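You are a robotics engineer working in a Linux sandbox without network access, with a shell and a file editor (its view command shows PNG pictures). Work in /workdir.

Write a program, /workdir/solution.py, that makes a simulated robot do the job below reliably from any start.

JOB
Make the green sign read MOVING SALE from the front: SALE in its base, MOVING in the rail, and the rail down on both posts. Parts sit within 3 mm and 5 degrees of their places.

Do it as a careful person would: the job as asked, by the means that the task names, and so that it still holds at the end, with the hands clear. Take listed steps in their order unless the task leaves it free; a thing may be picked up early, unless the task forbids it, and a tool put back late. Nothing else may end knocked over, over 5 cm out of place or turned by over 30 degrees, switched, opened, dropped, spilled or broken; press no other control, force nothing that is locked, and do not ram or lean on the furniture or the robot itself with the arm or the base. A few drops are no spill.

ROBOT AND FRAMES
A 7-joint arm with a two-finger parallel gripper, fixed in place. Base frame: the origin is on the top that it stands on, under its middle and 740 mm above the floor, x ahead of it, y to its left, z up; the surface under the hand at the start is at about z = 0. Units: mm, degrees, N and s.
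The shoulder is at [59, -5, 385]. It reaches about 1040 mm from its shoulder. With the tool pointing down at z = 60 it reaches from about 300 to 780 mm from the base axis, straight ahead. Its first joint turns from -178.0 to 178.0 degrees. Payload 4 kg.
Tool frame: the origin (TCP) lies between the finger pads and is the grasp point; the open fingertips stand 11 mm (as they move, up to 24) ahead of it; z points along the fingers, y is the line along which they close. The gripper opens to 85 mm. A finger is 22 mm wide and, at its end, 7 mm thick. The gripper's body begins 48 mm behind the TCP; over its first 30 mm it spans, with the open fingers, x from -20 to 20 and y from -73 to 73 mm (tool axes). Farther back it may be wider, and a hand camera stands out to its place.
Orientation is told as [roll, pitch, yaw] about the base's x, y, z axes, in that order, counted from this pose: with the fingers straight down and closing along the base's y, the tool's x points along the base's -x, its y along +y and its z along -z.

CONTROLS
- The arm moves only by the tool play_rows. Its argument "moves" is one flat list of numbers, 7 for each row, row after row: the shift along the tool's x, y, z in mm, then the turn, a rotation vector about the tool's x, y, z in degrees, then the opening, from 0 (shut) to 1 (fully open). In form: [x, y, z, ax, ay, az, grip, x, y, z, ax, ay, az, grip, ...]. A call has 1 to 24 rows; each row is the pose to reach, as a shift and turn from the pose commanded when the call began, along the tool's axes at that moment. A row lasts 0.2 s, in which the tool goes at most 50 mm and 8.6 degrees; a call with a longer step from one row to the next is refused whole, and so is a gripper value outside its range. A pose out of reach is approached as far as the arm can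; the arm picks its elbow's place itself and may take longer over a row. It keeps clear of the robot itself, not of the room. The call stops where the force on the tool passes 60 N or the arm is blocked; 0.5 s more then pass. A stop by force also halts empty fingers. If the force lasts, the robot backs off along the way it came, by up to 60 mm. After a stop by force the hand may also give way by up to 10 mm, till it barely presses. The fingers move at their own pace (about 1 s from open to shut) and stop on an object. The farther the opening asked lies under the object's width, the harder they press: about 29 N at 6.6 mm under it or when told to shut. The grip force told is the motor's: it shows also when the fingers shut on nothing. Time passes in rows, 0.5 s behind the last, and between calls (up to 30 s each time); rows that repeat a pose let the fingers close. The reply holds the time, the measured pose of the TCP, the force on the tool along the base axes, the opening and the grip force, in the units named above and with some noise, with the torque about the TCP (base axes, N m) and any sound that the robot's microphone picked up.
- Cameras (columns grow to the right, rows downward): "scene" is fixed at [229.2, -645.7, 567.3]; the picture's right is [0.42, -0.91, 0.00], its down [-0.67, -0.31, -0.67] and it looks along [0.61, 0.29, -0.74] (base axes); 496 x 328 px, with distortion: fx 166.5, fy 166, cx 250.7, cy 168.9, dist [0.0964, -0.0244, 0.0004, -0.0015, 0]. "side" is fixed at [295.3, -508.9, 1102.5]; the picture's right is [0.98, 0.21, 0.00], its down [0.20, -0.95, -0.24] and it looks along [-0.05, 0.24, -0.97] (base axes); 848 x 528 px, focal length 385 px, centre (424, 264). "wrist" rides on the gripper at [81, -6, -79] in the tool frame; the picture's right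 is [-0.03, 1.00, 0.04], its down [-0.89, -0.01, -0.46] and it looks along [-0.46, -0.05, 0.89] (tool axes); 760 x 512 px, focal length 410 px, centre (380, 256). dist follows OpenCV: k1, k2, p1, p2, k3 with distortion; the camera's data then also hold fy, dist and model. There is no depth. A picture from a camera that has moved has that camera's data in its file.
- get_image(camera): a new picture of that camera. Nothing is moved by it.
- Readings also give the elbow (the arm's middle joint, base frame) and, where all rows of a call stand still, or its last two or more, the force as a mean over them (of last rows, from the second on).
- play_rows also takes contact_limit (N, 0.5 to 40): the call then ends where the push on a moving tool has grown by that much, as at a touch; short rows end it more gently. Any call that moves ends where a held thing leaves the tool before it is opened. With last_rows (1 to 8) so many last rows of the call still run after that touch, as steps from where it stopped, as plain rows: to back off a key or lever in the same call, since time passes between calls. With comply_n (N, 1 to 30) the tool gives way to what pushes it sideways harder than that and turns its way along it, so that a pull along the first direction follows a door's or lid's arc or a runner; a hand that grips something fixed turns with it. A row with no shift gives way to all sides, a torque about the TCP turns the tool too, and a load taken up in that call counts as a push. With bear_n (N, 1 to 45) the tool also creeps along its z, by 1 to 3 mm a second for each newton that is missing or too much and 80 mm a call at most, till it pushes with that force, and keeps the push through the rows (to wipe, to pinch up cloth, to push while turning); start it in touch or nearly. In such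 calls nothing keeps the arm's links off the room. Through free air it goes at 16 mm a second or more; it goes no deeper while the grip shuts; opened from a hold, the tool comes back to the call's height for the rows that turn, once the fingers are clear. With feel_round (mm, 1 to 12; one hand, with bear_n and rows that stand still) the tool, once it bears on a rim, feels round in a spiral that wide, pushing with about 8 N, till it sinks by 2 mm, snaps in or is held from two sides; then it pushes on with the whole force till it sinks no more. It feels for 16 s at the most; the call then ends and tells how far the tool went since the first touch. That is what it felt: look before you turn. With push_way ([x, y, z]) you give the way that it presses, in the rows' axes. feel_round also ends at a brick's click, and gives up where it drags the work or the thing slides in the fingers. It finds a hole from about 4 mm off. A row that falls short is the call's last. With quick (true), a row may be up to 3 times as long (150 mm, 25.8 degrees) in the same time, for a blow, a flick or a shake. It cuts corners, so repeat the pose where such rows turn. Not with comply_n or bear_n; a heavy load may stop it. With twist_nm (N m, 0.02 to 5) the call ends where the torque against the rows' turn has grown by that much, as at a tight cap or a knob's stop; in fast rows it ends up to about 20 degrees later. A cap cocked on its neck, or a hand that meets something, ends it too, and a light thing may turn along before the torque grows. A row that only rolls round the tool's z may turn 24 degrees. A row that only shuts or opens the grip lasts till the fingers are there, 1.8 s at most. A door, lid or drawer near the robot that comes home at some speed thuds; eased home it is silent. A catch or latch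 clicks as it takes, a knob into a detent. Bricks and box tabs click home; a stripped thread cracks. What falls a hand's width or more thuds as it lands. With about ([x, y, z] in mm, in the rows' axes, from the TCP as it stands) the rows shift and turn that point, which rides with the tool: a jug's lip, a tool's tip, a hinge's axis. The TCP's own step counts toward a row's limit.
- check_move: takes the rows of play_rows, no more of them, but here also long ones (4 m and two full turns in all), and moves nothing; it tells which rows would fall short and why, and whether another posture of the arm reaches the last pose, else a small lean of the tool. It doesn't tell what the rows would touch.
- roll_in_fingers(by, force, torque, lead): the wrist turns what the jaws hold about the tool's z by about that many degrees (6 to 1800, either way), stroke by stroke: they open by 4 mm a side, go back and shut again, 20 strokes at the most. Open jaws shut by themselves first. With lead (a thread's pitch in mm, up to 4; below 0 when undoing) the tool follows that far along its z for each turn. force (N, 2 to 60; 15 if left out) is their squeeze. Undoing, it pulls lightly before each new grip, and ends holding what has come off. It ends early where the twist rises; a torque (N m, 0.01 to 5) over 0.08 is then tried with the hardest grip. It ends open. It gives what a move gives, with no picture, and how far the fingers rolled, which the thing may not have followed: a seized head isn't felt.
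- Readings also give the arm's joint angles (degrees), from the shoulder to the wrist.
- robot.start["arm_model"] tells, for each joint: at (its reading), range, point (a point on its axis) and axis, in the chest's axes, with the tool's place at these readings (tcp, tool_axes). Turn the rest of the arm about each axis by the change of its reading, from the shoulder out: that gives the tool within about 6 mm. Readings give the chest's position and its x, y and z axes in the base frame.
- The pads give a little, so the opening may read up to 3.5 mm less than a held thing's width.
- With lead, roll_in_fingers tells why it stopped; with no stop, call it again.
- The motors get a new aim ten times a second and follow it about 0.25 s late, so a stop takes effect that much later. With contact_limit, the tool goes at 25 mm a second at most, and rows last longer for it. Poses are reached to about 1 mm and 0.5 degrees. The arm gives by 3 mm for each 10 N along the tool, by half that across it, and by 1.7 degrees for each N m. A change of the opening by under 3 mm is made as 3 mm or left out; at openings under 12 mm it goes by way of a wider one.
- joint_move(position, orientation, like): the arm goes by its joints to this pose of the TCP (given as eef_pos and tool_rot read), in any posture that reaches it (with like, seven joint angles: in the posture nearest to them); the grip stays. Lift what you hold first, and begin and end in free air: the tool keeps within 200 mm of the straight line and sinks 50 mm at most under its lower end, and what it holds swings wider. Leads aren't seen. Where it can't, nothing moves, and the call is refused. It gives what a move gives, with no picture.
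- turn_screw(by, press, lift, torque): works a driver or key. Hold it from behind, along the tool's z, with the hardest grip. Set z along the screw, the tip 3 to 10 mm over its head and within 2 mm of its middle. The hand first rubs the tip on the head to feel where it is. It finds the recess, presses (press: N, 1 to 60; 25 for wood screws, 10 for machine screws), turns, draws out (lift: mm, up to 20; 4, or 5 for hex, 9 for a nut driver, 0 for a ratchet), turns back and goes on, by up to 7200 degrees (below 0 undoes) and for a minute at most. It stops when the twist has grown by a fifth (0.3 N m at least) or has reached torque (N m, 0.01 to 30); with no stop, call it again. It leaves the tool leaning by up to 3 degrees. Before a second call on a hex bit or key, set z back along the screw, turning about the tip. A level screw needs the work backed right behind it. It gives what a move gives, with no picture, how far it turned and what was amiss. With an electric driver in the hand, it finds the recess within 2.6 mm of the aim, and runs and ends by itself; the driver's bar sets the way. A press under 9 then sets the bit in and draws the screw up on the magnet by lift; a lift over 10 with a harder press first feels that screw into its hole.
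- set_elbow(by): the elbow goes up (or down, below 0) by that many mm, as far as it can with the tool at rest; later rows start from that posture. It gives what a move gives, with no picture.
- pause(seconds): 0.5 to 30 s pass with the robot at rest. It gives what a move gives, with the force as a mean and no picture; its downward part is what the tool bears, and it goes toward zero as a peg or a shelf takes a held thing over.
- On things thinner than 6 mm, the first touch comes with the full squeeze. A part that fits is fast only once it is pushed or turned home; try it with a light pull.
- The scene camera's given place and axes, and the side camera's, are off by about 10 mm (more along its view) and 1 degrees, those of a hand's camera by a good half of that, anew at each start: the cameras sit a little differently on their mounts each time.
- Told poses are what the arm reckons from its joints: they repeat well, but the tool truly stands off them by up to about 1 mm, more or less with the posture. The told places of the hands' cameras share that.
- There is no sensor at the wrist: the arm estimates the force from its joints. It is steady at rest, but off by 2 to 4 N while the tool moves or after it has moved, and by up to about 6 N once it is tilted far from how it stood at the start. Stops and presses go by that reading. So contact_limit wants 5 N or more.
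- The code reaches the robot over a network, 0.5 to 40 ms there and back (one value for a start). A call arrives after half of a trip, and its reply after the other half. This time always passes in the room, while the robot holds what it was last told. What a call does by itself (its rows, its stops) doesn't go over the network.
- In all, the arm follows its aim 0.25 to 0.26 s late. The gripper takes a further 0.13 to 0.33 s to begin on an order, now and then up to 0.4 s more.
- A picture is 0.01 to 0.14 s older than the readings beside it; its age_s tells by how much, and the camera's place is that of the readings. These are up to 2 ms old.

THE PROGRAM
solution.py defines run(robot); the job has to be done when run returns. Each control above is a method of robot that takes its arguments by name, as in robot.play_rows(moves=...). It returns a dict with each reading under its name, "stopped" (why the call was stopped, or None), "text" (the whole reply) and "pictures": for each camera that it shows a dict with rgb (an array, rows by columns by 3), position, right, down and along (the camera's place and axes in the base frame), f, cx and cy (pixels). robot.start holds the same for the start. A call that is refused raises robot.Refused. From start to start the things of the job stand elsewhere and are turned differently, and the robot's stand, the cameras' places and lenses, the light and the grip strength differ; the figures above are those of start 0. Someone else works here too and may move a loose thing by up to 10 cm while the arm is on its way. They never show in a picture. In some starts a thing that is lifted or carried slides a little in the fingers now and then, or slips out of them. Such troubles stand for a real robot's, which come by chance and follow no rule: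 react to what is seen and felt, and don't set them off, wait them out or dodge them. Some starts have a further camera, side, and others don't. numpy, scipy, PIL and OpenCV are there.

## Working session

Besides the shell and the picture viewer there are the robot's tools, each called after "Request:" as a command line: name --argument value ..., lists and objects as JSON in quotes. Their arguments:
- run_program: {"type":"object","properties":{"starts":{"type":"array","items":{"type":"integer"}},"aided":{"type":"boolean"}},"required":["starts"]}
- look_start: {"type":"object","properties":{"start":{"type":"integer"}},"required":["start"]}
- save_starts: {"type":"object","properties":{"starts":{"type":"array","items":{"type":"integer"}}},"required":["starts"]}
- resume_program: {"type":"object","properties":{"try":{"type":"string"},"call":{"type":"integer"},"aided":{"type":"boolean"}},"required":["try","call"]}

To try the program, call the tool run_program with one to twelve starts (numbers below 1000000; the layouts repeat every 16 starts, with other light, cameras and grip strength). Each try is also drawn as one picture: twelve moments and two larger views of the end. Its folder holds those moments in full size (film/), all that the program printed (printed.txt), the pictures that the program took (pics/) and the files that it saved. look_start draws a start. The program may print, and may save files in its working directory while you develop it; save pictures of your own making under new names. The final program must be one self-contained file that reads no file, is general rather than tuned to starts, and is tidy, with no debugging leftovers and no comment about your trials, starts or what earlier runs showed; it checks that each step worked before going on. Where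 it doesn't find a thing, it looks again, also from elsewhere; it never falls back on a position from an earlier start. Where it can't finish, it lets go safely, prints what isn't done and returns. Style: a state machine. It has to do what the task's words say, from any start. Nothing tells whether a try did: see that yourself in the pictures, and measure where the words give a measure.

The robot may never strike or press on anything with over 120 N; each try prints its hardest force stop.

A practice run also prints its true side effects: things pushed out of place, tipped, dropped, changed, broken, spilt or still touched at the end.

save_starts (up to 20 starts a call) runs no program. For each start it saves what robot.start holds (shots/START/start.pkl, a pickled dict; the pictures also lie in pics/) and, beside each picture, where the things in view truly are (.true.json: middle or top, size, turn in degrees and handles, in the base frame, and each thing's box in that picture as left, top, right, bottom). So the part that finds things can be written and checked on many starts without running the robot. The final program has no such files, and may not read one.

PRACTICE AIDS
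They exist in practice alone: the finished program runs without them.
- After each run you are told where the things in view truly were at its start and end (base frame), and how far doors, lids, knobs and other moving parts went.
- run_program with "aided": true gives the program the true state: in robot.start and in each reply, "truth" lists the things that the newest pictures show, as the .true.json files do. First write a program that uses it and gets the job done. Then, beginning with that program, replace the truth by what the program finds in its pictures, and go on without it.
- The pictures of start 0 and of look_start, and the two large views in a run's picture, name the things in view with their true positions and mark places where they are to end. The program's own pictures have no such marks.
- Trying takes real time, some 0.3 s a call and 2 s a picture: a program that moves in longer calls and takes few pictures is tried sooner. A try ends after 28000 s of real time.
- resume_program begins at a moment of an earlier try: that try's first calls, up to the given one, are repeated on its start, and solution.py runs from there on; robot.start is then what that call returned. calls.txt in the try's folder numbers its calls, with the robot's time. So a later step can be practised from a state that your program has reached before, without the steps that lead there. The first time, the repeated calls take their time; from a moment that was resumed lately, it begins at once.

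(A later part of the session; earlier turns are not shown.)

Request:
run_program --starts '[1,4,10,13,14,15,30,31,32,34,35,37]' --aided true

```text
start 1: the program ran to its end; ended at 914 s after 505 calls; force stops 0; side effects: none; picture: runs/016_start1/film.png
truly, at the start (base frame, mm): sign rail middle [295.0, 36.0, 4.0], turned -148.0 degrees; letter tile middle [212.0, -403.0, 39.0], turned 53.0 degrees; letter tile middle [711.0, -13.0, 39.0], turned 38.0 degrees; letter tile middle [598.0, 249.0, 39.0], turned 64.0 degrees; letter tile middle [40.0, -240.0, 39.0], turned 42.0 degrees; letter tile middle [660.0, -53.0, 39.0], turned 38.0 degrees; letter tile middle [569.0, 190.0, 39.0], turned 64.0 degrees; letter tile middle [88.0, -196.0, 39.0], turned -137.0 degrees; letter tile middle [172.0, -455.0, 39.0], turned -128.0 degrees; letter tile middle [251.0, -351.0, 39.0], turned 52.0 degrees; letter tile middle [762.0, 28.0, 39.0], turned 38.0 degrees; sign base middle [405.0, -84.0, 61.0], turned -141.0 degrees
truly, at the end (base frame, mm): sign rail middle [295.0, 36.0, 4.0], turned -148.0 degrees; letter tile middle [212.0, -403.0, 39.0], turned 53.0 degrees; letter tile middle [711.0, -13.0, 39.0], turned 38.0 degrees; letter tile middle [598.0, 249.0, 39.0], turned 64.0 degrees; letter tile middle [40.0, -240.0, 39.0], turned 42.0 degrees; letter tile middle [660.0, -53.0, 39.0], turned 38.0 degrees; letter tile middle [569.0, 190.0, 39.0], turned 64.0 degrees; letter tile middle [88.0, -196.0, 39.0], turned -137.0 degrees; letter tile middle [172.0, -455.0, 39.0], turned -128.0 degrees; letter tile middle [251.0, -351.0, 39.0], turned 52.0 degrees; letter tile middle [762.0, 28.0, 39.0], turned 38.0 degrees
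FETCH_TILE: the letter S is out of reach
FETCH_TILE: the letter S is out of reach
FETCH_TILE: the letter S is out of reach
FETCH_TILE: the letter S is out of reach
FETCH_TILE: the letter S is out of reach
FETCH_TILE: the letter S is out of reach
FETCH_TILE: the letter S is out of reach
FETCH_TILE: the letter S is out of reach
FETCH_TILE: the letter S is out of reach
FETCH_TILE: the letter S is out of reach
FETCH_TILE: the letter S is out of reach
FETCH_TILE: the letter S is out of reach
FETCH_TILE: the letter S is out of reach
FETCH_TILE: the letter S is out of reach
FETCH_TILE: the letter S is out of reach
FETCH_TILE: the letter S is out of reach
FETCH_TILE: the letter S is out of reach
FETCH_TILE: the letter S is out of reach
FETCH_TILE: the letter S is out of reach
FETCH_TILE: the letter S is out of reach
FETCH_TILE: the letter S is out of reach
FETCH_TILE: the letter S is out of reach
FETCH_TILE: the letter S is out of reach
FETCH_TILE: the letter S is out of reach
FETCH_TILE: the letter S is out of reach
Not done: letter S, letter A, letter L, letter E, letter M, letter O, letter V, letter I, letter N, letter G, the rail on the posts
real 1307 s cpu 215 s

start 4: the program ran to its end; ended at 868 s after 495 calls; force stops 0; side effects: none; picture: runs/016_start4/film.png
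truly, at the start (base frame, mm): sign rail middle [326.0, -59.0, 6.0], turned -45.0 degrees; letter tile middle [769.0, -141.0, 40.0], turned 155.0 degrees; letter tile middle [323.0, 312.0, 40.0], turned 147.0 degrees; letter tile middle [143.0, 250.0, 40.0], turned 180.0 degrees; letter tile middle [573.0, -267.0, 40.0], turned 119.0 degrees; letter tile middle [377.0, 278.0, 40.0], turned 147.0 degrees; letter tile middle [207.0, 249.0, 40.0], turned 180.0 degrees; letter tile middle [543.0, -211.0, 40.0], turned 119.0 degrees; letter tile middle [829.0, -163.0, 40.0], turned 159.0 degrees; letter tile middle [710.0, -119.0, 40.0], turned 159.0 degrees; letter tile middle [270.0, 346.0, 40.0], turned 147.0 degrees; tile rack middle [323.0, 312.0, 6.0], turned -33.0 degrees; sign base middle [408.0, 46.0, 62.0], turned -45.0 degrees; tile rack middle [175.0, 250.0, 6.0], turned 0.0 degrees
truly, at the end (base frame, mm): sign rail middle [326.0, -59.0, 6.0], turned -45.0 degrees; letter tile middle [769.0, -141.0, 40.0], turned 155.0 degrees; letter tile middle [323.0, 312.0, 40.0], turned 147.0 degrees; letter tile middle [143.0, 250.0, 40.0], turned 180.0 degrees; letter tile middle [573.0, -267.0, 40.0], turned 119.0 degrees; letter tile middle [377.0, 278.0, 40.0], turned 147.0 degrees; letter tile middle [207.0, 249.0, 40.0], turned 180.0 degrees; letter tile middle [543.0, -211.0, 40.0], turned 119.0 degrees; letter tile middle [829.0, -163.0, 40.0], turned 159.0 degrees; letter tile middle [710.0, -119.0, 40.0], turned 159.0 degrees; letter tile middle [270.0, 346.0, 40.0], turned 147.0 degrees
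FETCH_TILE: the letter S is out of reach
FETCH_TILE: the letter S is out of reach
FETCH_TILE: the letter S is out of reach
FETCH_TILE: the letter S is out of reach
FETCH_TILE: the letter S is out of reach
FETCH_TILE: the letter S is out of reach
FETCH_TILE: the letter S is out of reach
FETCH_TILE: the letter S is out of reach
FETCH_TILE: the letter S is out of reach
FETCH_TILE: the letter S is out of reach
FETCH_TILE: the letter S is out of reach
FETCH_TILE: the letter S is out of reach
FETCH_TILE: the letter S is out of reach
FETCH_TILE: the letter S is out of reach
FETCH_TILE: the letter S is out of reach
FETCH_TILE: the letter S is out of reach
FETCH_TILE: the letter S is out of reach
FETCH_TILE: the letter S is out of reach
FETCH_TILE: the letter S is out of reach
FETCH_TILE: the letter S is out of reach
FETCH_TILE: the letter S is out of reach
FETCH_TILE: the letter S is out of reach
FETCH_TILE: the letter S is out of reach
FETCH_TILE: the letter S is out of reach
FETCH_TILE: the letter S is out of reach
Not done: letter S, letter A, letter L, letter E, letter M, letter O, letter V, letter I, letter N, letter G, the rail on the posts
real 1274 s cpu 202 s

start 10: the program ran to its end; ended at 940 s after 506 calls; force stops 0; side effects: none; picture: runs/016_start10/film.png
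truly, at the start (base frame, mm): sign rail middle [337.0, -131.0, 4.0], turned -31.0 degrees; letter tile middle [819.0, -109.0, 38.0], turned 131.0 degrees; letter tile middle [291.0, 382.0, 38.0], turned 135.0 degrees; letter tile middle [166.0, 214.0, 38.0], turned 143.0 degrees; letter tile middle [634.0, -301.0, 38.0], turned 122.0 degrees; letter tile middle [336.0, 338.0, 38.0], turned 135.0 degrees; letter tile middle [216.0, 176.0, 38.0], turned 147.0 degrees; letter tile middle [600.0, -248.0, 38.0], turned 122.0 degrees; letter tile middle [860.0, -156.0, 38.0], turned -52.0 degrees; letter tile middle [777.0, -62.0, 38.0], turned 133.0 degrees; letter tile middle [247.0, 426.0, 38.0], turned -44.0 degrees; sign base middle [474.0, 30.0, 59.0], turned -38.0 degrees; tile rack middle [819.0, -109.0, 4.0], turned -49.0 degrees; tile rack middle [617.0, -275.0, 4.0], turned -58.0 degrees; tile rack middle [191.0, 195.0, 4.0], turned -37.0 degrees
truly, at the end (base frame, mm): sign rail middle [337.0, -131.0, 4.0], turned -31.0 degrees; letter tile middle [819.0, -109.0, 38.0], turned 131.0 degrees; letter tile middle [291.0, 382.0, 38.0], turned 135.0 degrees; letter tile middle [166.0, 214.0, 38.0], turned 143.0 degrees; letter tile middle [634.0, -301.0, 38.0], turned 122.0 degrees; letter tile middle [336.0, 338.0, 38.0], turned 135.0 degrees; letter tile middle [216.0, 176.0, 38.0], turned 147.0 degrees; letter tile middle [600.0, -248.0, 38.0], turned 122.0 degrees; letter tile middle [860.0, -156.0, 38.0], turned -52.0 degrees; letter tile middle [777.0, -62.0, 38.0], turned 133.0 degrees; letter tile middle [247.0, 426.0, 38.0], turned -44.0 degrees
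FETCH_TILE: the letter S is out of reach
FETCH_TILE: the letter S is out of reach
FETCH_TILE: the letter S is out of reach
FETCH_TILE: the letter S is out of reach
FETCH_TILE: the letter S is out of reach
FETCH_TILE: the letter S is out of reach
FETCH_TILE: the letter S is out of reach
FETCH_TILE: the letter S is out of reach
FETCH_TILE: the letter S is out of reach
FETCH_TILE: the letter S is out of reach
FETCH_TILE: the letter S is out of reach
FETCH_TILE: the letter S is out of reach
FETCH_TILE: the letter S is out of reach
FETCH_TILE: the letter S is out of reach
FETCH_TILE: the letter S is out of reach
FETCH_TILE: the letter S is out of reach
FETCH_TILE: the letter S is out of reach
FETCH_TILE: the letter S is out of reach
FETCH_TILE: the letter S is out of reach
FETCH_TILE: the letter S is out of reach
FETCH_TILE: the letter S is out of reach
FETCH_TILE: the letter S is out of reach
FETCH_TILE: the letter S is out of reach
FETCH_TILE: the letter S is out of reach
FETCH_TILE: the letter S is out of reach
Not done: letter S, letter A, letter L, letter E, letter M, letter O, letter V, letter I, letter N, letter G, the rail on the posts
real 1317 s cpu 195 s

start 13: the program ran to its end; ended at 913 s after 500 calls; force stops 0; side effects: none; picture: runs/016_start13/film.png
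truly, at the start (base frame, mm): sign rail middle [184.0, 200.0, 7.0], turned -92.0 degrees; letter tile middle [393.0, -108.0, 43.0], turned 84.0 degrees; letter tile middle [464.0, 572.0, 43.0], turned 102.0 degrees; letter tile middle [218.0, 638.0, 43.0], turned 72.0 degrees; letter tile middle [262.0, -123.0, 43.0], turned 68.0 degrees; letter tile middle [478.0, 508.0, 43.0], turned 102.0 degrees; letter tile middle [197.0, 576.0, 43.0], turned 72.0 degrees; letter tile middle [289.0, -64.0, 43.0], turned 65.0 degrees; letter tile middle [386.0, -173.0, 43.0], turned 84.0 degrees; letter tile middle [401.0, -43.0, 43.0], turned 84.0 degrees; letter tile middle [450.0, 636.0, 43.0], turned -81.0 degrees; sign base middle [317.0, 254.0, 65.0], turned -93.0 degrees; tile rack middle [464.0, 572.0, 7.0], turned -78.0 degrees
truly, at the end (base frame, mm): sign rail middle [184.0, 200.0, 7.0], turned -92.0 degrees; letter tile middle [393.0, -108.0, 43.0], turned 84.0 degrees; letter tile middle [464.0, 572.0, 43.0], turned 102.0 degrees; letter tile middle [218.0, 638.0, 43.0], turned 72.0 degrees; letter tile middle [262.0, -123.0, 43.0], turned 68.0 degrees; letter tile middle [478.0, 508.0, 43.0], turned 102.0 degrees; letter tile middle [197.0, 576.0, 43.0], turned 72.0 degrees; letter tile middle [289.0, -64.0, 43.0], turned 65.0 degrees; letter tile middle [386.0, -173.0, 43.0], turned 84.0 degrees; letter tile middle [401.0, -43.0, 43.0], turned 84.0 degrees; letter tile middle [450.0, 636.0, 43.0], turned -81.0 degrees
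FETCH_TILE: the letter S is out of reach
FETCH_TILE: the letter S is out of reach
FETCH_TILE: the letter S is out of reach
FETCH_TILE: the letter S is out of reach
FETCH_TILE: the letter S is out of reach
FETCH_TILE: the letter S is out of reach
FETCH_TILE: the letter S is out of reach
FETCH_TILE: the letter S is out of reach
FETCH_TILE: the letter S is out of reach
FETCH_TILE: the letter S is out of reach
FETCH_TILE: the letter S is out of reach
FETCH_TILE: the letter S is out of reach
FETCH_TILE: the letter S is out of reach
FETCH_TILE: the letter S is out of reach
FETCH_TILE: the letter S is out of reach
FETCH_TILE: the letter S is out of reach
FETCH_TILE: the letter S is out of reach
FETCH_TILE: the letter S is out of reach
FETCH_TILE: the letter S is out of reach
FETCH_TILE: the letter S is out of reach
FETCH_TILE: the letter S is out of reach
FETCH_TILE: the letter S is out of reach
FETCH_TILE: the letter S is out of reach
FETCH_TILE: the letter S is out of reach
FETCH_TILE: the letter S is out of reach
Not done: letter S, letter A, letter L, letter E, letter M, letter O, letter V, letter I, letter N, letter G, the rail on the posts
real 1301 s cpu 196 s

start 14: the program did not end by itself; ended at 273 s after 140 calls; force stops 0; side effects: none; picture: runs/016_start14/film.png
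truly, at the start (base frame, mm): sign rail middle [211.0, 211.0, 2.0], turned -96.0 degrees; letter tile middle [389.0, -296.0, 35.0], turned 76.0 degrees; letter tile middle [402.0, 471.0, 35.0], turned 109.0 degrees; letter tile middle [310.0, 447.0, 35.0], turned -104.0 degrees; letter tile middle [201.0, -241.0, 35.0], turned -129.0 degrees; letter tile middle [424.0, 414.0, 35.0], turned 111.0 degrees; letter tile middle [292.0, 389.0, 35.0], turned 73.0 degrees; letter tile middle [240.0, -194.0, 35.0], turned 49.0 degrees; letter tile middle [374.0, -355.0, 35.0], turned 76.0 degrees; letter tile middle [404.0, -236.0, 35.0], turned 76.0 degrees; letter tile middle [380.0, 528.0, 35.0], turned 111.0 degrees; sign base middle [323.0, 114.0, 56.0], turned -102.0 degrees; tile rack middle [389.0, -296.0, 2.0], turned -104.0 degrees; tile rack middle [220.0, -218.0, 2.0], turned -130.0 degrees
truly, at the end (base frame, mm): sign rail middle [211.0, 211.0, 2.0], turned -96.0 degrees; letter tile middle [465.0, -71.0, 26.0], turned 80.0 degrees; letter tile middle [402.0, 471.0, 35.0], turned 109.0 degrees; letter tile middle [310.0, 447.0, 35.0], turned -104.0 degrees; letter tile middle [201.0, -241.0, 35.0], turned -129.0 degrees; letter tile middle [424.0, 414.0, 35.0], turned 111.0 degrees; letter tile middle [292.0, 389.0, 35.0], turned 73.0 degrees; letter tile middle [240.0, -194.0, 35.0], turned 49.0 degrees; letter tile middle [374.0, -355.0, 35.0], turned 76.0 degrees; letter tile middle [404.0, -236.0, 35.0], turned 76.0 degrees; letter tile middle [380.0, 528.0, 35.0], turned 111.0 degrees; tile rack middle [389.0, -296.0, 2.0], turned -104.0 degrees; sign base middle [323.0, 114.0, 56.0], turned -102.0 degrees; tile rack middle [220.0, -218.0, 2.0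], turned -130.0 degrees
FETCH_TILE: the arm did not arrive (stopped in row 4: the held thing left the tool; the commanded pose is now the measured one)

start 15: the program ran to its end; ended at 876 s after 499 calls; force stops 0; side effects: none; picture: runs/016_start15/film.png
truly, at the start (base frame, mm): sign rail middle [204.0, 288.0, 8.0], turned -87.0 degrees; letter tile middle [470.0, -101.0, 42.0], turned 79.0 degrees; letter tile middle [409.0, 588.0, 42.0], turned 60.0 degrees; letter tile middle [249.0, 609.0, 42.0], turned 116.0 degrees; letter tile middle [283.0, -126.0, 42.0], turned 89.0 degrees; letter tile middle [378.0, 533.0, 42.0], turned 60.0 degrees; letter tile middle [273.0, 550.0, 42.0], turned 112.0 degrees; letter tile middle [284.0, -63.0, 42.0], turned 89.0 degrees; letter tile middle [458.0, -163.0, 42.0], turned 79.0 degrees; letter tile middle [482.0, -38.0, 42.0], turned 79.0 degrees; letter tile middle [441.0, 643.0, 42.0], turned 60.0 degrees; sign base middle [350.0, 250.0, 64.0], turned -96.0 degrees; tile rack middle [409.0, 588.0, 8.0], turned -120.0 degrees; tile rack middle [261.0, 579.0, 8.0], turned -68.0 degrees
truly, at the end (base frame, mm): sign rail middle [204.0, 288.0, 8.0], turned -87.0 degrees; letter tile middle [470.0, -101.0, 42.0], turned 79.0 degrees; letter tile middle [409.0, 588.0, 42.0], turned 60.0 degrees; letter tile middle [249.0, 609.0, 42.0], turned 116.0 degrees; letter tile middle [283.0, -126.0, 42.0], turned 89.0 degrees; letter tile middle [378.0, 533.0, 42.0], turned 60.0 degrees; letter tile middle [273.0, 550.0, 42.0], turned 112.0 degrees; letter tile middle [284.0, -63.0, 42.0], turned 89.0 degrees; letter tile middle [458.0, -163.0, 42.0], turned 79.0 degrees; letter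 tile middle [482.0, -38.0, 42.0], turned 79.0 degrees; letter tile middle [441.0, 643.0, 42.0], turned 60.0 degrees
FETCH_TILE: the letter S is out of reach
FETCH_TILE: the letter S is out of reach
FETCH_TILE: the letter S is out of reach
FETCH_TILE: the letter S is out of reach
FETCH_TILE: the letter S is out of reach
FETCH_TILE: the letter S is out of reach
FETCH_TILE: the letter S is out of reach
FETCH_TILE: the letter S is out of reach
FETCH_TILE: the letter S is out of reach
FETCH_TILE: the letter S is out of reach
FETCH_TILE: the letter S is out of reach
FETCH_TILE: the letter S is out of reach
FETCH_TILE: the letter S is out of reach
FETCH_TILE: the letter S is out of reach
FETCH_TILE: the letter S is out of reach
FETCH_TILE: the letter S is out of reach
FETCH_TILE: the letter S is out of reach
FETCH_TILE: the letter S is out of reach
FETCH_TILE: the letter S is out of reach
FETCH_TILE: the letter S is out of reach
FETCH_TILE: the letter S is out of reach
FETCH_TILE: the letter S is out of reach
FETCH_TILE: the letter S is out of reach
FETCH_TILE: the letter S is out of reach
FETCH_TILE: the letter S is out of reach
Not done: letter S, letter A, letter L, letter E, letter M, letter O, letter V, letter I, letter N, letter G, the rail on the posts
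real 1246 s cpu 203 s

start 30: the program ran to its end; ended at 1307 s after 637 calls; force stops 0; side effects: none; picture: runs/016_start30/film.png
truly, at the start (base frame, mm): sign rail middle [211.0, 211.0, 2.0], turned -96.0 degrees; letter tile middle [389.0, -296.0, 35.0], turned 76.0 degrees; letter tile middle [402.0, 471.0, 35.0], turned 109.0 degrees; letter tile middle [310.0, 447.0, 35.0], turned -104.0 degrees; letter tile middle [201.0, -241.0, 35.0], turned -129.0 degrees; letter tile middle [424.0, 414.0, 35.0], turned 111.0 degrees; letter tile middle [292.0, 389.0, 35.0], turned 73.0 degrees; letter tile middle [240.0, -194.0, 35.0], turned 49.0 degrees; letter tile middle [374.0, -355.0, 35.0], turned 76.0 degrees; letter tile middle [404.0, -236.0, 35.0], turned 76.0 degrees; letter tile middle [380.0, 528.0, 35.0], turned 111.0 degrees; sign base middle [323.0, 114.0, 56.0], turned -102.0 degrees
truly, at the end (base frame, mm): sign rail middle [324.0, 115.0, 98.0], turned -101.0 degrees; letter tile middle [340.0, 191.0, 43.0], turned -101.0 degrees; letter tile middle [329.0, 140.0, 43.0], turned -102.0 degrees; letter tile middle [319.0, 89.0, 43.0], turned -102.0 degrees; letter tile middle [308.0, 39.0, 43.0], turned -102.0 degrees; letter tile middle [349.0, 242.0, 131.0], turned -102.0 degrees; letter tile middle [339.0, 191.0, 131.0], turned -101.0 degrees; letter tile middle [329.0, 140.0, 131.0], turned -102.0 degrees; letter tile middle [318.0, 89.0, 131.0], turned -101.0 degrees; letter tile middle [308.0, 39.0, 131.0], turned -102.0 degrees; letter tile middle [298.0, -12.0, 131.0], turned -101.0 degrees; sign base middle [323.0, 114.0, 56.0], turned -102.0 degrees; tile rack middle [301.0, 418.0, 2.0], turned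 -107.0 degrees; tile rack middle [220.0, -218.0, 2.0], turned -130.0 degrees
The sign reads MOVING SALE.
real 1664 s cpu 190 s

start 31: the program ran to its end; ended at 900 s after 498 calls; force stops 0; side effects: none; picture: runs/016_start31/film.png
truly, at the start (base frame, mm): sign rail middle [204.0, 288.0, 8.0], turned -87.0 degrees; letter tile middle [470.0, -101.0, 42.0], turned 79.0 degrees; letter tile middle [409.0, 588.0, 42.0], turned 60.0 degrees; letter tile middle [249.0, 609.0, 42.0], turned 116.0 degrees; letter tile middle [283.0, -126.0, 42.0], turned 89.0 degrees; letter tile middle [378.0, 533.0, 42.0], turned 60.0 degrees; letter tile middle [273.0, 550.0, 42.0], turned 112.0 degrees; letter tile middle [284.0, -63.0, 42.0], turned 89.0 degrees; letter tile middle [458.0, -163.0, 42.0], turned 79.0 degrees; letter tile middle [482.0, -38.0, 42.0], turned 79.0 degrees; letter tile middle [441.0, 643.0, 42.0], turned 60.0 degrees; sign base middle [350.0, 250.0, 64.0], turned -96.0 degrees
truly, at the end (base frame, mm): sign rail middle [204.0, 288.0, 8.0], turned -87.0 degrees; letter tile middle [470.0, -101.0, 42.0], turned 79.0 degrees; letter tile middle [409.0, 588.0, 42.0], turned 60.0 degrees; letter tile middle [249.0, 609.0, 42.0], turned 116.0 degrees; letter tile middle [283.0, -126.0, 42.0], turned 89.0 degrees; letter tile middle [378.0, 533.0, 42.0], turned 60.0 degrees; letter tile middle [273.0, 550.0, 42.0], turned 112.0 degrees; letter tile middle [284.0, -63.0, 42.0], turned 89.0 degrees; letter tile middle [458.0, -163.0, 42.0], turned 79.0 degrees; letter tile middle [482.0, -38.0, 42.0], turned 79.0 degrees; letter tile middle [441.0, 643.0, 42.0], turned 60.0 degrees
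FETCH_TILE: the letter S is out of reach
FETCH_TILE: the letter S is out of reach
FETCH_TILE: the letter S is out of reach
FETCH_TILE: the letter S is out of reach
FETCH_TILE: the letter S is out of reach
FETCH_TILE: the letter S is out of reach
FETCH_TILE: the letter S is out of reach
FETCH_TILE: the letter S is out of reach
FETCH_TILE: the letter S is out of reach
FETCH_TILE: the letter S is out of reach
FETCH_TILE: the letter S is out of reach
FETCH_TILE: the letter S is out of reach
FETCH_TILE: the letter S is out of reach
FETCH_TILE: the letter S is out of reach
FETCH_TILE: the letter S is out of reach
FETCH_TILE: the letter S is out of reach
FETCH_TILE: the letter S is out of reach
FETCH_TILE: the letter S is out of reach
FETCH_TILE: the letter S is out of reach
FETCH_TILE: the letter S is out of reach
FETCH_TILE: the letter S is out of reach
FETCH_TILE: the letter S is out of reach
FETCH_TILE: the letter S is out of reach
FETCH_TILE: the letter S is out of reach
FETCH_TILE: the letter S is out of reach
Not done: letter S, letter A, letter L, letter E, letter M, letter O, letter V, letter I, letter N, letter G, the rail on the posts
real 1300 s cpu 211 s

start 32: the program ran to its end; ended at 928 s after 505 calls; force stops 0; side effects: none; picture: runs/016_start32/film.png
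truly, at the start (base frame, mm): sign rail middle [200.0, -349.0, 11.0], turned -87.0 degrees; letter tile middle [472.0, -619.0, 46.0], turned -89.0 degrees; letter tile middle [442.0, 70.0, 46.0], turned 134.0 degrees; letter tile middle [308.0, 41.0, 46.0], turned 87.0 degrees; letter tile middle [298.0, -687.0, 46.0], turned 67.0 degrees; letter tile middle [487.0, 23.0, 46.0], turned 134.0 degrees; letter tile middle [304.0, -24.0, 46.0], turned 87.0 degrees; letter tile middle [323.0, -627.0, 46.0], turned -116.0 degrees; letter tile middle [476.0, -685.0, 46.0], turned 93.0 degrees; letter tile middle [469.0, -554.0, 46.0], turned 97.0 degrees; letter tile middle [397.0, 117.0, 46.0], turned 134.0 degrees; tile rack middle [442.0, 70.0, 11.0], turned -46.0 degrees; tile rack middle [306.0, 9.0, 11.0], turned -93.0 degrees
truly, at the end (base frame, mm): sign rail middle [200.0, -349.0, 11.0], turned -87.0 degrees; letter tile middle [472.0, -619.0, 46.0], turned -89.0 degrees; letter tile middle [442.0, 70.0, 46.0], turned 134.0 degrees; letter tile middle [308.0, 41.0, 46.0], turned 87.0 degrees; letter tile middle [298.0, -687.0, 46.0], turned 67.0 degrees; letter tile middle [487.0, 23.0, 46.0], turned 134.0 degrees; letter tile middle [304.0, -24.0, 46.0], turned 87.0 degrees; letter tile middle [323.0, -627.0, 46.0], turned -116.0 degrees; letter tile middle [476.0, -685.0, 46.0], turned 93.0 degrees; letter tile middle [469.0, -554.0, 46.0], turned 97.0 degrees; letter tile middle [397.0, 117.0, 46.0], turned 134.0 degrees
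FETCH_TILE: the letter S is out of reach
FETCH_TILE: the letter S is out of reach
FETCH_TILE: the letter S is out of reach
FETCH_TILE: the letter S is out of reach
FETCH_TILE: the letter S is out of reach
FETCH_TILE: the letter S is out of reach
FETCH_TILE: the letter S is out of reach
FETCH_TILE: the letter S is out of reach
FETCH_TILE: the letter S is out of reach
FETCH_TILE: the letter S is out of reach
FETCH_TILE: the letter S is out of reach
FETCH_TILE: the letter S is out of reach
FETCH_TILE: the letter S is out of reach
FETCH_TILE: the letter S is out of reach
FETCH_TILE: the letter S is out of reach
FETCH_TILE: the letter S is out of reach
FETCH_TILE: the letter S is out of reach
FETCH_TILE: the letter S is out of reach
FETCH_TILE: the letter S is out of reach
FETCH_TILE: the letter S is out of reach
FETCH_TILE: the letter S is out of reach
FETCH_TILE: the letter S is out of reach
FETCH_TILE: the letter S is out of reach
FETCH_TILE: the letter S is out of reach
FETCH_TILE: the letter S is out of reach
Not done: letter S, letter A, letter L, letter E, letter M, letter O, letter V, letter I, letter N, letter G, the rail on the posts
real 1273 s cpu 190 s

start 34: the program ran to its end; ended at 933 s after 470 calls; force stops 0; side effects: none; picture: runs/016_start34/film.png
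truly, at the start (base frame, mm): sign rail middle [344.0, 116.0, 2.0], turned -141.0 degrees; letter tile middle [310.0, -322.0, 35.0], turned 41.0 degrees; letter tile middle [733.0, 105.0, 35.0], turned 38.0 degrees; letter tile middle [561.0, 374.0, 35.0], turned 26.0 degrees; letter tile middle [233.0, -241.0, 35.0], turned 41.0 degrees; letter tile middle [684.0, 67.0, 35.0], turned 38.0 degrees; letter tile middle [506.0, 347.0, 35.0], turned 26.0 degrees; letter tile middle [279.0, -200.0, 35.0], turned 41.0 degrees; letter tile middle [260.0, -358.0, 35.0], turned 38.0 degrees; letter tile middle [359.0, -285.0, 35.0], turned 36.0 degrees; letter tile middle [781.0, 143.0, 35.0], turned 38.0 degrees; sign base middle [473.0, 31.0, 56.0], turned -130.0 degrees; tile rack middle [310.0, -322.0, 2.0], turned -144.0 degrees; tile rack middle [256.0, -221.0, 2.0], turned -139.0 degrees
truly, at the end (base frame, mm): sign rail middle [376.0, 142.0, 2.0], turned -141.0 degrees; letter tile middle [523.0, 91.0, 43.0], turned -130.0 degrees; letter tile middle [490.0, 50.0, 43.0], turned -130.0 degrees; letter tile middle [456.0, 10.0, 43.0], turned -130.0 degrees; letter tile middle [423.0, -29.0, 43.0], turned -130.0 degrees; letter tile middle [478.0, 225.0, 35.0], turned -141.0 degrees; letter tile middle [437.0, 192.0, 35.0], turned -140.0 degrees; letter tile middle [322.0, -226.0, 15.0], turned 18.0 degrees; letter tile middle [260.0, -358.0, 35.0], turned 38.0 degrees; letter tile middle [359.0, -285.0, 35.0], turned 36.0 degrees; letter tile middle [781.0, 143.0, 35.0], turned 38.0 degrees; tile rack middle [255.0, -221.0, 2.0], turned -139.0 degrees; tile rack middle [310.0, -321.0, 2.0], turned -144.0 degrees; sign base middle [473.0, 31.0, 56.0], turned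 -130.0 degrees
PARK_TILE: the arm did not arrive (the held thing left the tool; the commanded pose is now the measured one)
PARK_TILE: the arm did not arrive (out of reach)
RECOVER: the arm did not arrive (out of reach)
RECOVER: the arm did not arrive (out of reach)
RECOVER: the arm did not arrive (out of reach)
RECOVER: the arm did not arrive (out of reach)
RECOVER: the arm did not arrive (out of reach)
RECOVER: the arm did not arrive (out of reach)
RECOVER: the arm did not arrive (out of reach)
RECOVER: the arm did not arrive (out of reach)
RECOVER: the arm did not arrive (out of reach)
RECOVER: the arm did not arrive (out of reach)
RECOVER: the arm did not arrive (out of reach)
RECOVER: the arm did not arrive (out of reach)
RECOVER: the arm did not arrive (out of reach)
RECOVER: the arm did not arrive (out of reach)
Not done: letter V, letter I, letter N, letter G, the rail on the posts
real 1246 s cpu 143 s

start 35: the program ran to its end; ended at 884 s after 498 calls; force stops 0; side effects: none; picture: runs/016_start35/film.png
truly, at the start (base frame, mm): sign rail middle [298.0, 8.0, 9.0], turned -141.0 degrees; letter tile middle [197.0, -362.0, 44.0], turned 9.0 degrees; letter tile middle [651.0, -10.0, 44.0], turned 43.0 degrees; letter tile middle [622.0, 198.0, 44.0], turned 38.0 degrees; letter tile middle [61.0, -248.0, 44.0], turned 1.0 degrees; letter tile middle [605.0, -52.0, 44.0], turned 43.0 degrees; letter tile middle [572.0, 159.0, 44.0], turned 41.0 degrees; letter tile middle [124.0, -247.0, 44.0], turned 1.0 degrees; letter tile middle [135.0, -372.0, 44.0], turned 9.0 degrees; letter tile middle [259.0, -352.0, 44.0], turned 5.0 degrees; letter tile middle [697.0, 33.0, 44.0], turned 43.0 degrees; tile rack middle [597.0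, 178.0, 9.0], turned -142.0 degrees
truly, at the end (base frame, mm): sign rail middle [298.0, 8.0, 9.0], turned -141.0 degrees; letter tile middle [197.0, -362.0, 44.0], turned 9.0 degrees; letter tile middle [651.0, -10.0, 44.0], turned 43.0 degrees; letter tile middle [622.0, 198.0, 44.0], turned 38.0 degrees; letter tile middle [61.0, -248.0, 44.0], turned 1.0 degrees; letter tile middle [605.0, -52.0, 44.0], turned 43.0 degrees; letter tile middle [572.0, 159.0, 44.0], turned 41.0 degrees; letter tile middle [124.0, -247.0, 44.0], turned 1.0 degrees; letter tile middle [135.0, -372.0, 44.0], turned 9.0 degrees; letter tile middle [259.0, -352.0, 44.0], turned 5.0 degrees; letter tile middle [697.0, 33.0, 44.0], turned 43.0 degrees
FETCH_TILE: the letter S is out of reach
FETCH_TILE: the letter S is out of reach
FETCH_TILE: the letter S is out of reach
FETCH_TILE: the letter S is out of reach
FETCH_TILE: the letter S is out of reach
FETCH_TILE: the letter S is out of reach
FETCH_TILE: the letter S is out of reach
FETCH_TILE: the letter S is out of reach
FETCH_TILE: the letter S is out of reach
FETCH_TILE: the letter S is out of reach
FETCH_TILE: the letter S is out of reach
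FETCH_TILE: the letter S is out of reach
FETCH_TILE: the letter S is out of reach
FETCH_TILE: the letter S is out of reach
FETCH_TILE: the letter S is out of reach
FETCH_TILE: the letter S is out of reach
FETCH_TILE: the letter S is out of reach
FETCH_TILE: the letter S is out of reach
FETCH_TILE: the letter S is out of reach
FETCH_TILE: the letter S is out of reach
FETCH_TILE: the letter S is out of reach
FETCH_TILE: the letter S is out of reach
FETCH_TILE: the letter S is out of reach
FETCH_TILE: the letter S is out of reach
FETCH_TILE: the letter S is out of reach
Not done: letter S, letter A, letter L, letter E, letter M, letter O, letter V, letter I, letter N, letter G, the rail on the posts
real 1283 s cpu 200 s

start 37: the program ran to its end; ended at 950 s after 503 calls; force stops 0; side effects: none; picture: runs/016_start37/film.png
truly, at the start (base frame, mm): sign rail middle [380.0, 240.0, 8.0], turned 60.0 degrees; letter tile middle [313.0, -268.0, 43.0], turned 71.0 degrees; letter tile middle [731.0, 278.0, 43.0], turned 86.0 degrees; letter tile middle [630.0, 387.0, 43.0], turned 90.0 degrees; letter tile middle [221.0, -188.0, 43.0], turned 48.0 degrees; letter tile middle [726.0, 213.0, 43.0], turned 86.0 degrees; letter tile middle [629.0, 322.0, 43.0], turned 90.0 degrees; letter tile middle [264.0, -140.0, 43.0], turned -136.0 degrees; letter tile middle [292.0, -329.0, 43.0], turned 71.0 degrees; letter tile middle [335.0, -206.0, 43.0], turned -109.0 degrees; letter tile middle [735.0, 343.0, 43.0], turned 86.0 degrees; tile rack middle [630.0, 355.0, 8.0], turned -90.0 degrees; sign base middle [461.0, 37.0, 65.0], turned -129.0 degrees; tile rack middle [731.0, 278.0, 8.0], turned -94.0 degrees
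truly, at the end (base frame, mm): sign rail middle [380.0, 240.0, 8.0], turned 60.0 degrees; letter tile middle [313.0, -268.0, 43.0], turned 71.0 degrees; letter tile middle [731.0, 278.0, 43.0], turned 86.0 degrees; letter tile middle [630.0, 387.0, 43.0], turned 90.0 degrees; letter tile middle [221.0, -188.0, 43.0], turned 48.0 degrees; letter tile middle [726.0, 213.0, 43.0], turned 86.0 degrees; letter tile middle [629.0, 322.0, 43.0], turned 90.0 degrees; letter tile middle [264.0, -140.0, 43.0], turned -136.0 degrees; letter tile middle [292.0, -329.0, 43.0], turned 71.0 degrees; letter tile middle [335.0, -206.0, 43.0], turned -109.0 degrees; letter tile middle [735.0, 343.0, 43.0], turned 86.0 degrees
FETCH_TILE: the letter S is out of reach
FETCH_TILE: the letter S is out of reach
FETCH_TILE: the letter S is out of reach
FETCH_TILE: the letter S is out of reach
FETCH_TILE: the letter S is out of reach
FETCH_TILE: the letter S is out of reach
FETCH_TILE: the letter S is out of reach
FETCH_TILE: the letter S is out of reach
FETCH_TILE: the letter S is out of reach
FETCH_TILE: the letter S is out of reach
FETCH_TILE: the letter S is out of reach
FETCH_TILE: the letter S is out of reach
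FETCH_TILE: the letter S is out of reach
FETCH_TILE: the letter S is out of reach
FETCH_TILE: the letter S is out of reach
FETCH_TILE: the letter S is out of reach
FETCH_TILE: the letter S is out of reach
FETCH_TILE: the letter S is out of reach
FETCH_TILE: the letter S is out of reach
FETCH_TILE: the letter S is out of reach
FETCH_TILE: the letter S is out of reach
FETCH_TILE: the letter S is out of reach
FETCH_TILE: the letter S is out of reach
FETCH_TILE: the letter S is out of reach
FETCH_TILE: the letter S is out of reach
Not done: letter S, letter A, letter L, letter E, letter M, letter O, letter V, letter I, letter N, letter G, the rail on the posts
real 1330 s cpu 203 s
```

```bash
cd /workdir && ls runs/016_start14; tail -5 runs/016_start14/printed.txt; tail -32 runs/016_start14/notes.txt | cut -c1-170; tail -3 runs/016_start14/calls.txt; echo; grep -n -A28 -m1 TROUBLE runs/016_start34/notes.txt | cut -c1-170; echo ...; grep -B12 -A12 -m1 'out of reach' runs/016_start34/notes.txt | cut -c1-220; free -m
```

```text
calls.txt
film
film.png
notes.txt
pics
printed.txt
solution.py
FETCH_TILE: the arm did not arrive (stopped in row 4: the held thing left the tool; the commanded pose is now the measured one)
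50   refit 132.0 0.96 0.96 [ 0.09 -0.57  0.01] [-0.    0.    0.21]
50   read [('L', 0.97)]
56   refit 132.0 0.89 0.76 [-0.61 -0.05  0.01] [-0.   -0.    0.06]
56   read [('E', 0.97)]
56 CHOOSE 99.0
56 FETCH_TILE 99.0
56 PARK [463.57 -71.2    2.8 ] [0. 0. 1.] [-10.    59.26   0.    81.83   0.    63.91   0.  ]
56 TILE S 46.09 11.522 [-35.19  60.     0.    77.16   9.33  66.69  15.11] lean 24.999
61   refit 198.0 1.00 1.00 [0.17 0.06 0.09] [-0.   -0.    0.04]
66   picked 0.88 [ 0.06  0.65 -0.01] [-0.04  0.    0.  ] y 0.21 46.0
67       >> stopped in row 4: the held thing left the tool; the commanded pose is now the measured one
67 TROUBLE the arm did not arrive (stopped in row 4: the held thing left the tool; the commanded pose is now the measured one)
67 RECOVER 119.0
90   relocate 430.0 [0.91 0.91] (np.float64(0.2039109988435129), np.float64(0.04349835543319294))
90   relocate 420.0 [0.94 0.94 0.24 0.2 ] (np.float64(0.018828076887573472), np.float64(0.09232698688851863))
90   relocate 198.0 [0.93 0.93] (np.float64(0.47748868307686887), np.float64(0.06236257541093833))
90   relocate 198.0 [0.89 0.89] (np.float64(0.8671829232953479), np.float64(0.07447146999129908))
90   relocate 132.0 [0.99 0.99] (np.float64(0.2696513874752322), np.float64(0.10209047577462314))
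90   relocate 132.0 [0.92 0.92] (np.float64(0.5418534127392222), np.float64(0.026448556050298146))
90 CHOOSE 151.4
90 FIND_TILE 151.4
106   close 4 41.718 0.931 [ 389.67 -295.86   12.17] [-0.   -0.01  1.  ]
106 CHOOSE 195.7
106 FETCH_TILE 195.7
106 PARK [463.57 -71.2    2.8 ] [0. 0. 1.] [-10.    59.26   0.    81.83   0.    63.91   0.  ]
106 TILE S 46.09 11.522 [-35.18  60.02   0.    77.13   9.37  66.69  15.19] lean 25.0
109   refit 198.0 0.98 0.98 [0.28 0.35 0.1 ] [-0.   -0.   -0.07]
114   picked 0.94 [-0.18 -0.38 -0.01] [-0.07  0.   -0.02] y 0.44 46.0
115 PARK_TILE 221.9
119   load [0. 0. 0.] 46.0
121   lower 0 0 [-0.21  0.48 -0.12] [1.44 1.07 7.6 ] False
124 FIND_TILE 239.0
138 272.6 s joint_move
139 273.5 s play_rows
140 273.5 s get_image

158:390 TROUBLE the arm did not arrive (the held thing left the tool; the commanded pose is now the measured one)
159-390 RECOVER 803.5
160-412   relocate 430.0 [0.84 0.83] (np.float64(0.5561140208863713), np.float64(0.04378218736765646))
161-412   relocate 420.0 [0.89 0.89 0.19 0.2 ] (np.float64(0.36073609743773116), np.float64(0.03735003251011876))
162-412   relocate 198.0 [1. 1.] (np.float64(0.4552671198652164), np.float64(0.16410693340575125))
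163-412   relocate 198.0 [0.9 0.9] (np.float64(0.9681187917234644), np.float64(0.11242229777757351))
164-412   relocate 132.0 [0.96 0.96] (np.float64(0.4397405602734985), np.float64(0.06589448010404882))
165-412   relocate 132.0 [0.76 0.76] (np.float64(0.556035227640118), np.float64(0.12304461769818174))
166-412 CHOOSE 835.8
167-412 FIND_TILE 835.8
168-425   close 4 55.584 0.962 [ 370.44 -218.13   14.33] [-1.    0.01  0.01]
169-425 CHOOSE 865.4
170-425 FETCH_TILE 865.4
171-425 PARK [ 503.89 -206.98    2.28] [0. 0. 1.] [-16.7   75.72   0.    50.13  12.26  87.27  17.46]
172-425 TILE V 11.177 6.996 [ -86.88   74.78    0.    128.19  -97.24   54.59 -151.79] lean 55.0
173-432   picked 0.59 [ 0.53  0.23 -0.03] [-0.07  0.    0.11] y 0.06 11.3
174-433 PARK_TILE 899.9
175-435       >> REFUSED joint_move it found no way there; nothing moved
176-436       >> out of reach, approached as far as the arm can: row 5 (row 5: joint 6, 7 at its end (1 is at the shoulder); short by 4.0 mm and 4.0 degrees)
177-436 TROUBLE the arm did not arrive (out of reach)
178-436 RECOVER 904.2
179-437       >> REFUSED joint_move it found no way there; nothing moved
180-438       >> out of reach, approached as far as the arm can: row 2 (row 2: joint 6, 7 at its end (1 is at the shoulder); short by 7.0 mm and 2.0 degrees)
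181-438 TROUBLE the arm did not arrive (out of reach)
182-438 RECOVER 905.4
183-439       >> REFUSED joint_move it found no way there; nothing moved
184-440       >> out of reach, approached as far as the arm can: row 2 (row 2: joint 6, 7 at its end (1 is at the shoulder); short by 9.0 mm and 2.0 degrees)
185-440 TROUBLE the arm did not arrive (out of reach)
186-440 RECOVER 906.4
...
412   relocate 132.0 [0.96 0.96] (np.float64(0.4397405602734985), np.float64(0.06589448010404882))
412   relocate 132.0 [0.76 0.76] (np.float64(0.556035227640118), np.float64(0.12304461769818174))
412 CHOOSE 835.8
412 FIND_TILE 835.8
425   close 4 55.584 0.962 [ 370.44 -218.13   14.33] [-1.    0.01  0.01]
425 CHOOSE 865.4
425 FETCH_TILE 865.4
425 PARK [ 503.89 -206.98    2.28] [0. 0. 1.] [-16.7   75.72   0.    50.13  12.26  87.27  17.46]
425 TILE V 11.177 6.996 [ -86.88   74.78    0.    128.19  -97.24   54.59 -151.79] lean 55.0
432   picked 0.59 [ 0.53  0.23 -0.03] [-0.07  0.    0.11] y 0.06 11.3
433 PARK_TILE 899.9
435       >> REFUSED joint_move it found no way there; nothing moved
436       >> out of reach, approached as far as the arm can: row 5 (row 5: joint 6, 7 at its end (1 is at the shoulder); short by 4.0 mm and 4.0 degrees)
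436 TROUBLE the arm did not arrive (out of reach)
436 RECOVER 904.2
437       >> REFUSED joint_move it found no way there; nothing moved
438       >> out of reach, approached as far as the arm can: row 2 (row 2: joint 6, 7 at its end (1 is at the shoulder); short by 7.0 mm and 2.0 degrees)
438 TROUBLE the arm did not arrive (out of reach)
438 RECOVER 905.4
439       >> REFUSED joint_move it found no way there; nothing moved
440       >> out of reach, approached as far as the arm can: row 2 (row 2: joint 6, 7 at its end (1 is at the shoulder); short by 9.0 mm and 2.0 degrees)
440 TROUBLE the arm did not arrive (out of reach)
440 RECOVER 906.4
441       >> REFUSED joint_move it found no way there; nothing moved
442       >> out of reach, approached as far as the arm can: row 2 (row 2: joint 6, 7 at its end (1 is at the shoulder); short by 5.0 mm and 2.0 degrees)
               total        used        free      shared  buff/cache   available
Mem:            3984         349        3582          13         281        3634
Swap:              0           0           0
```

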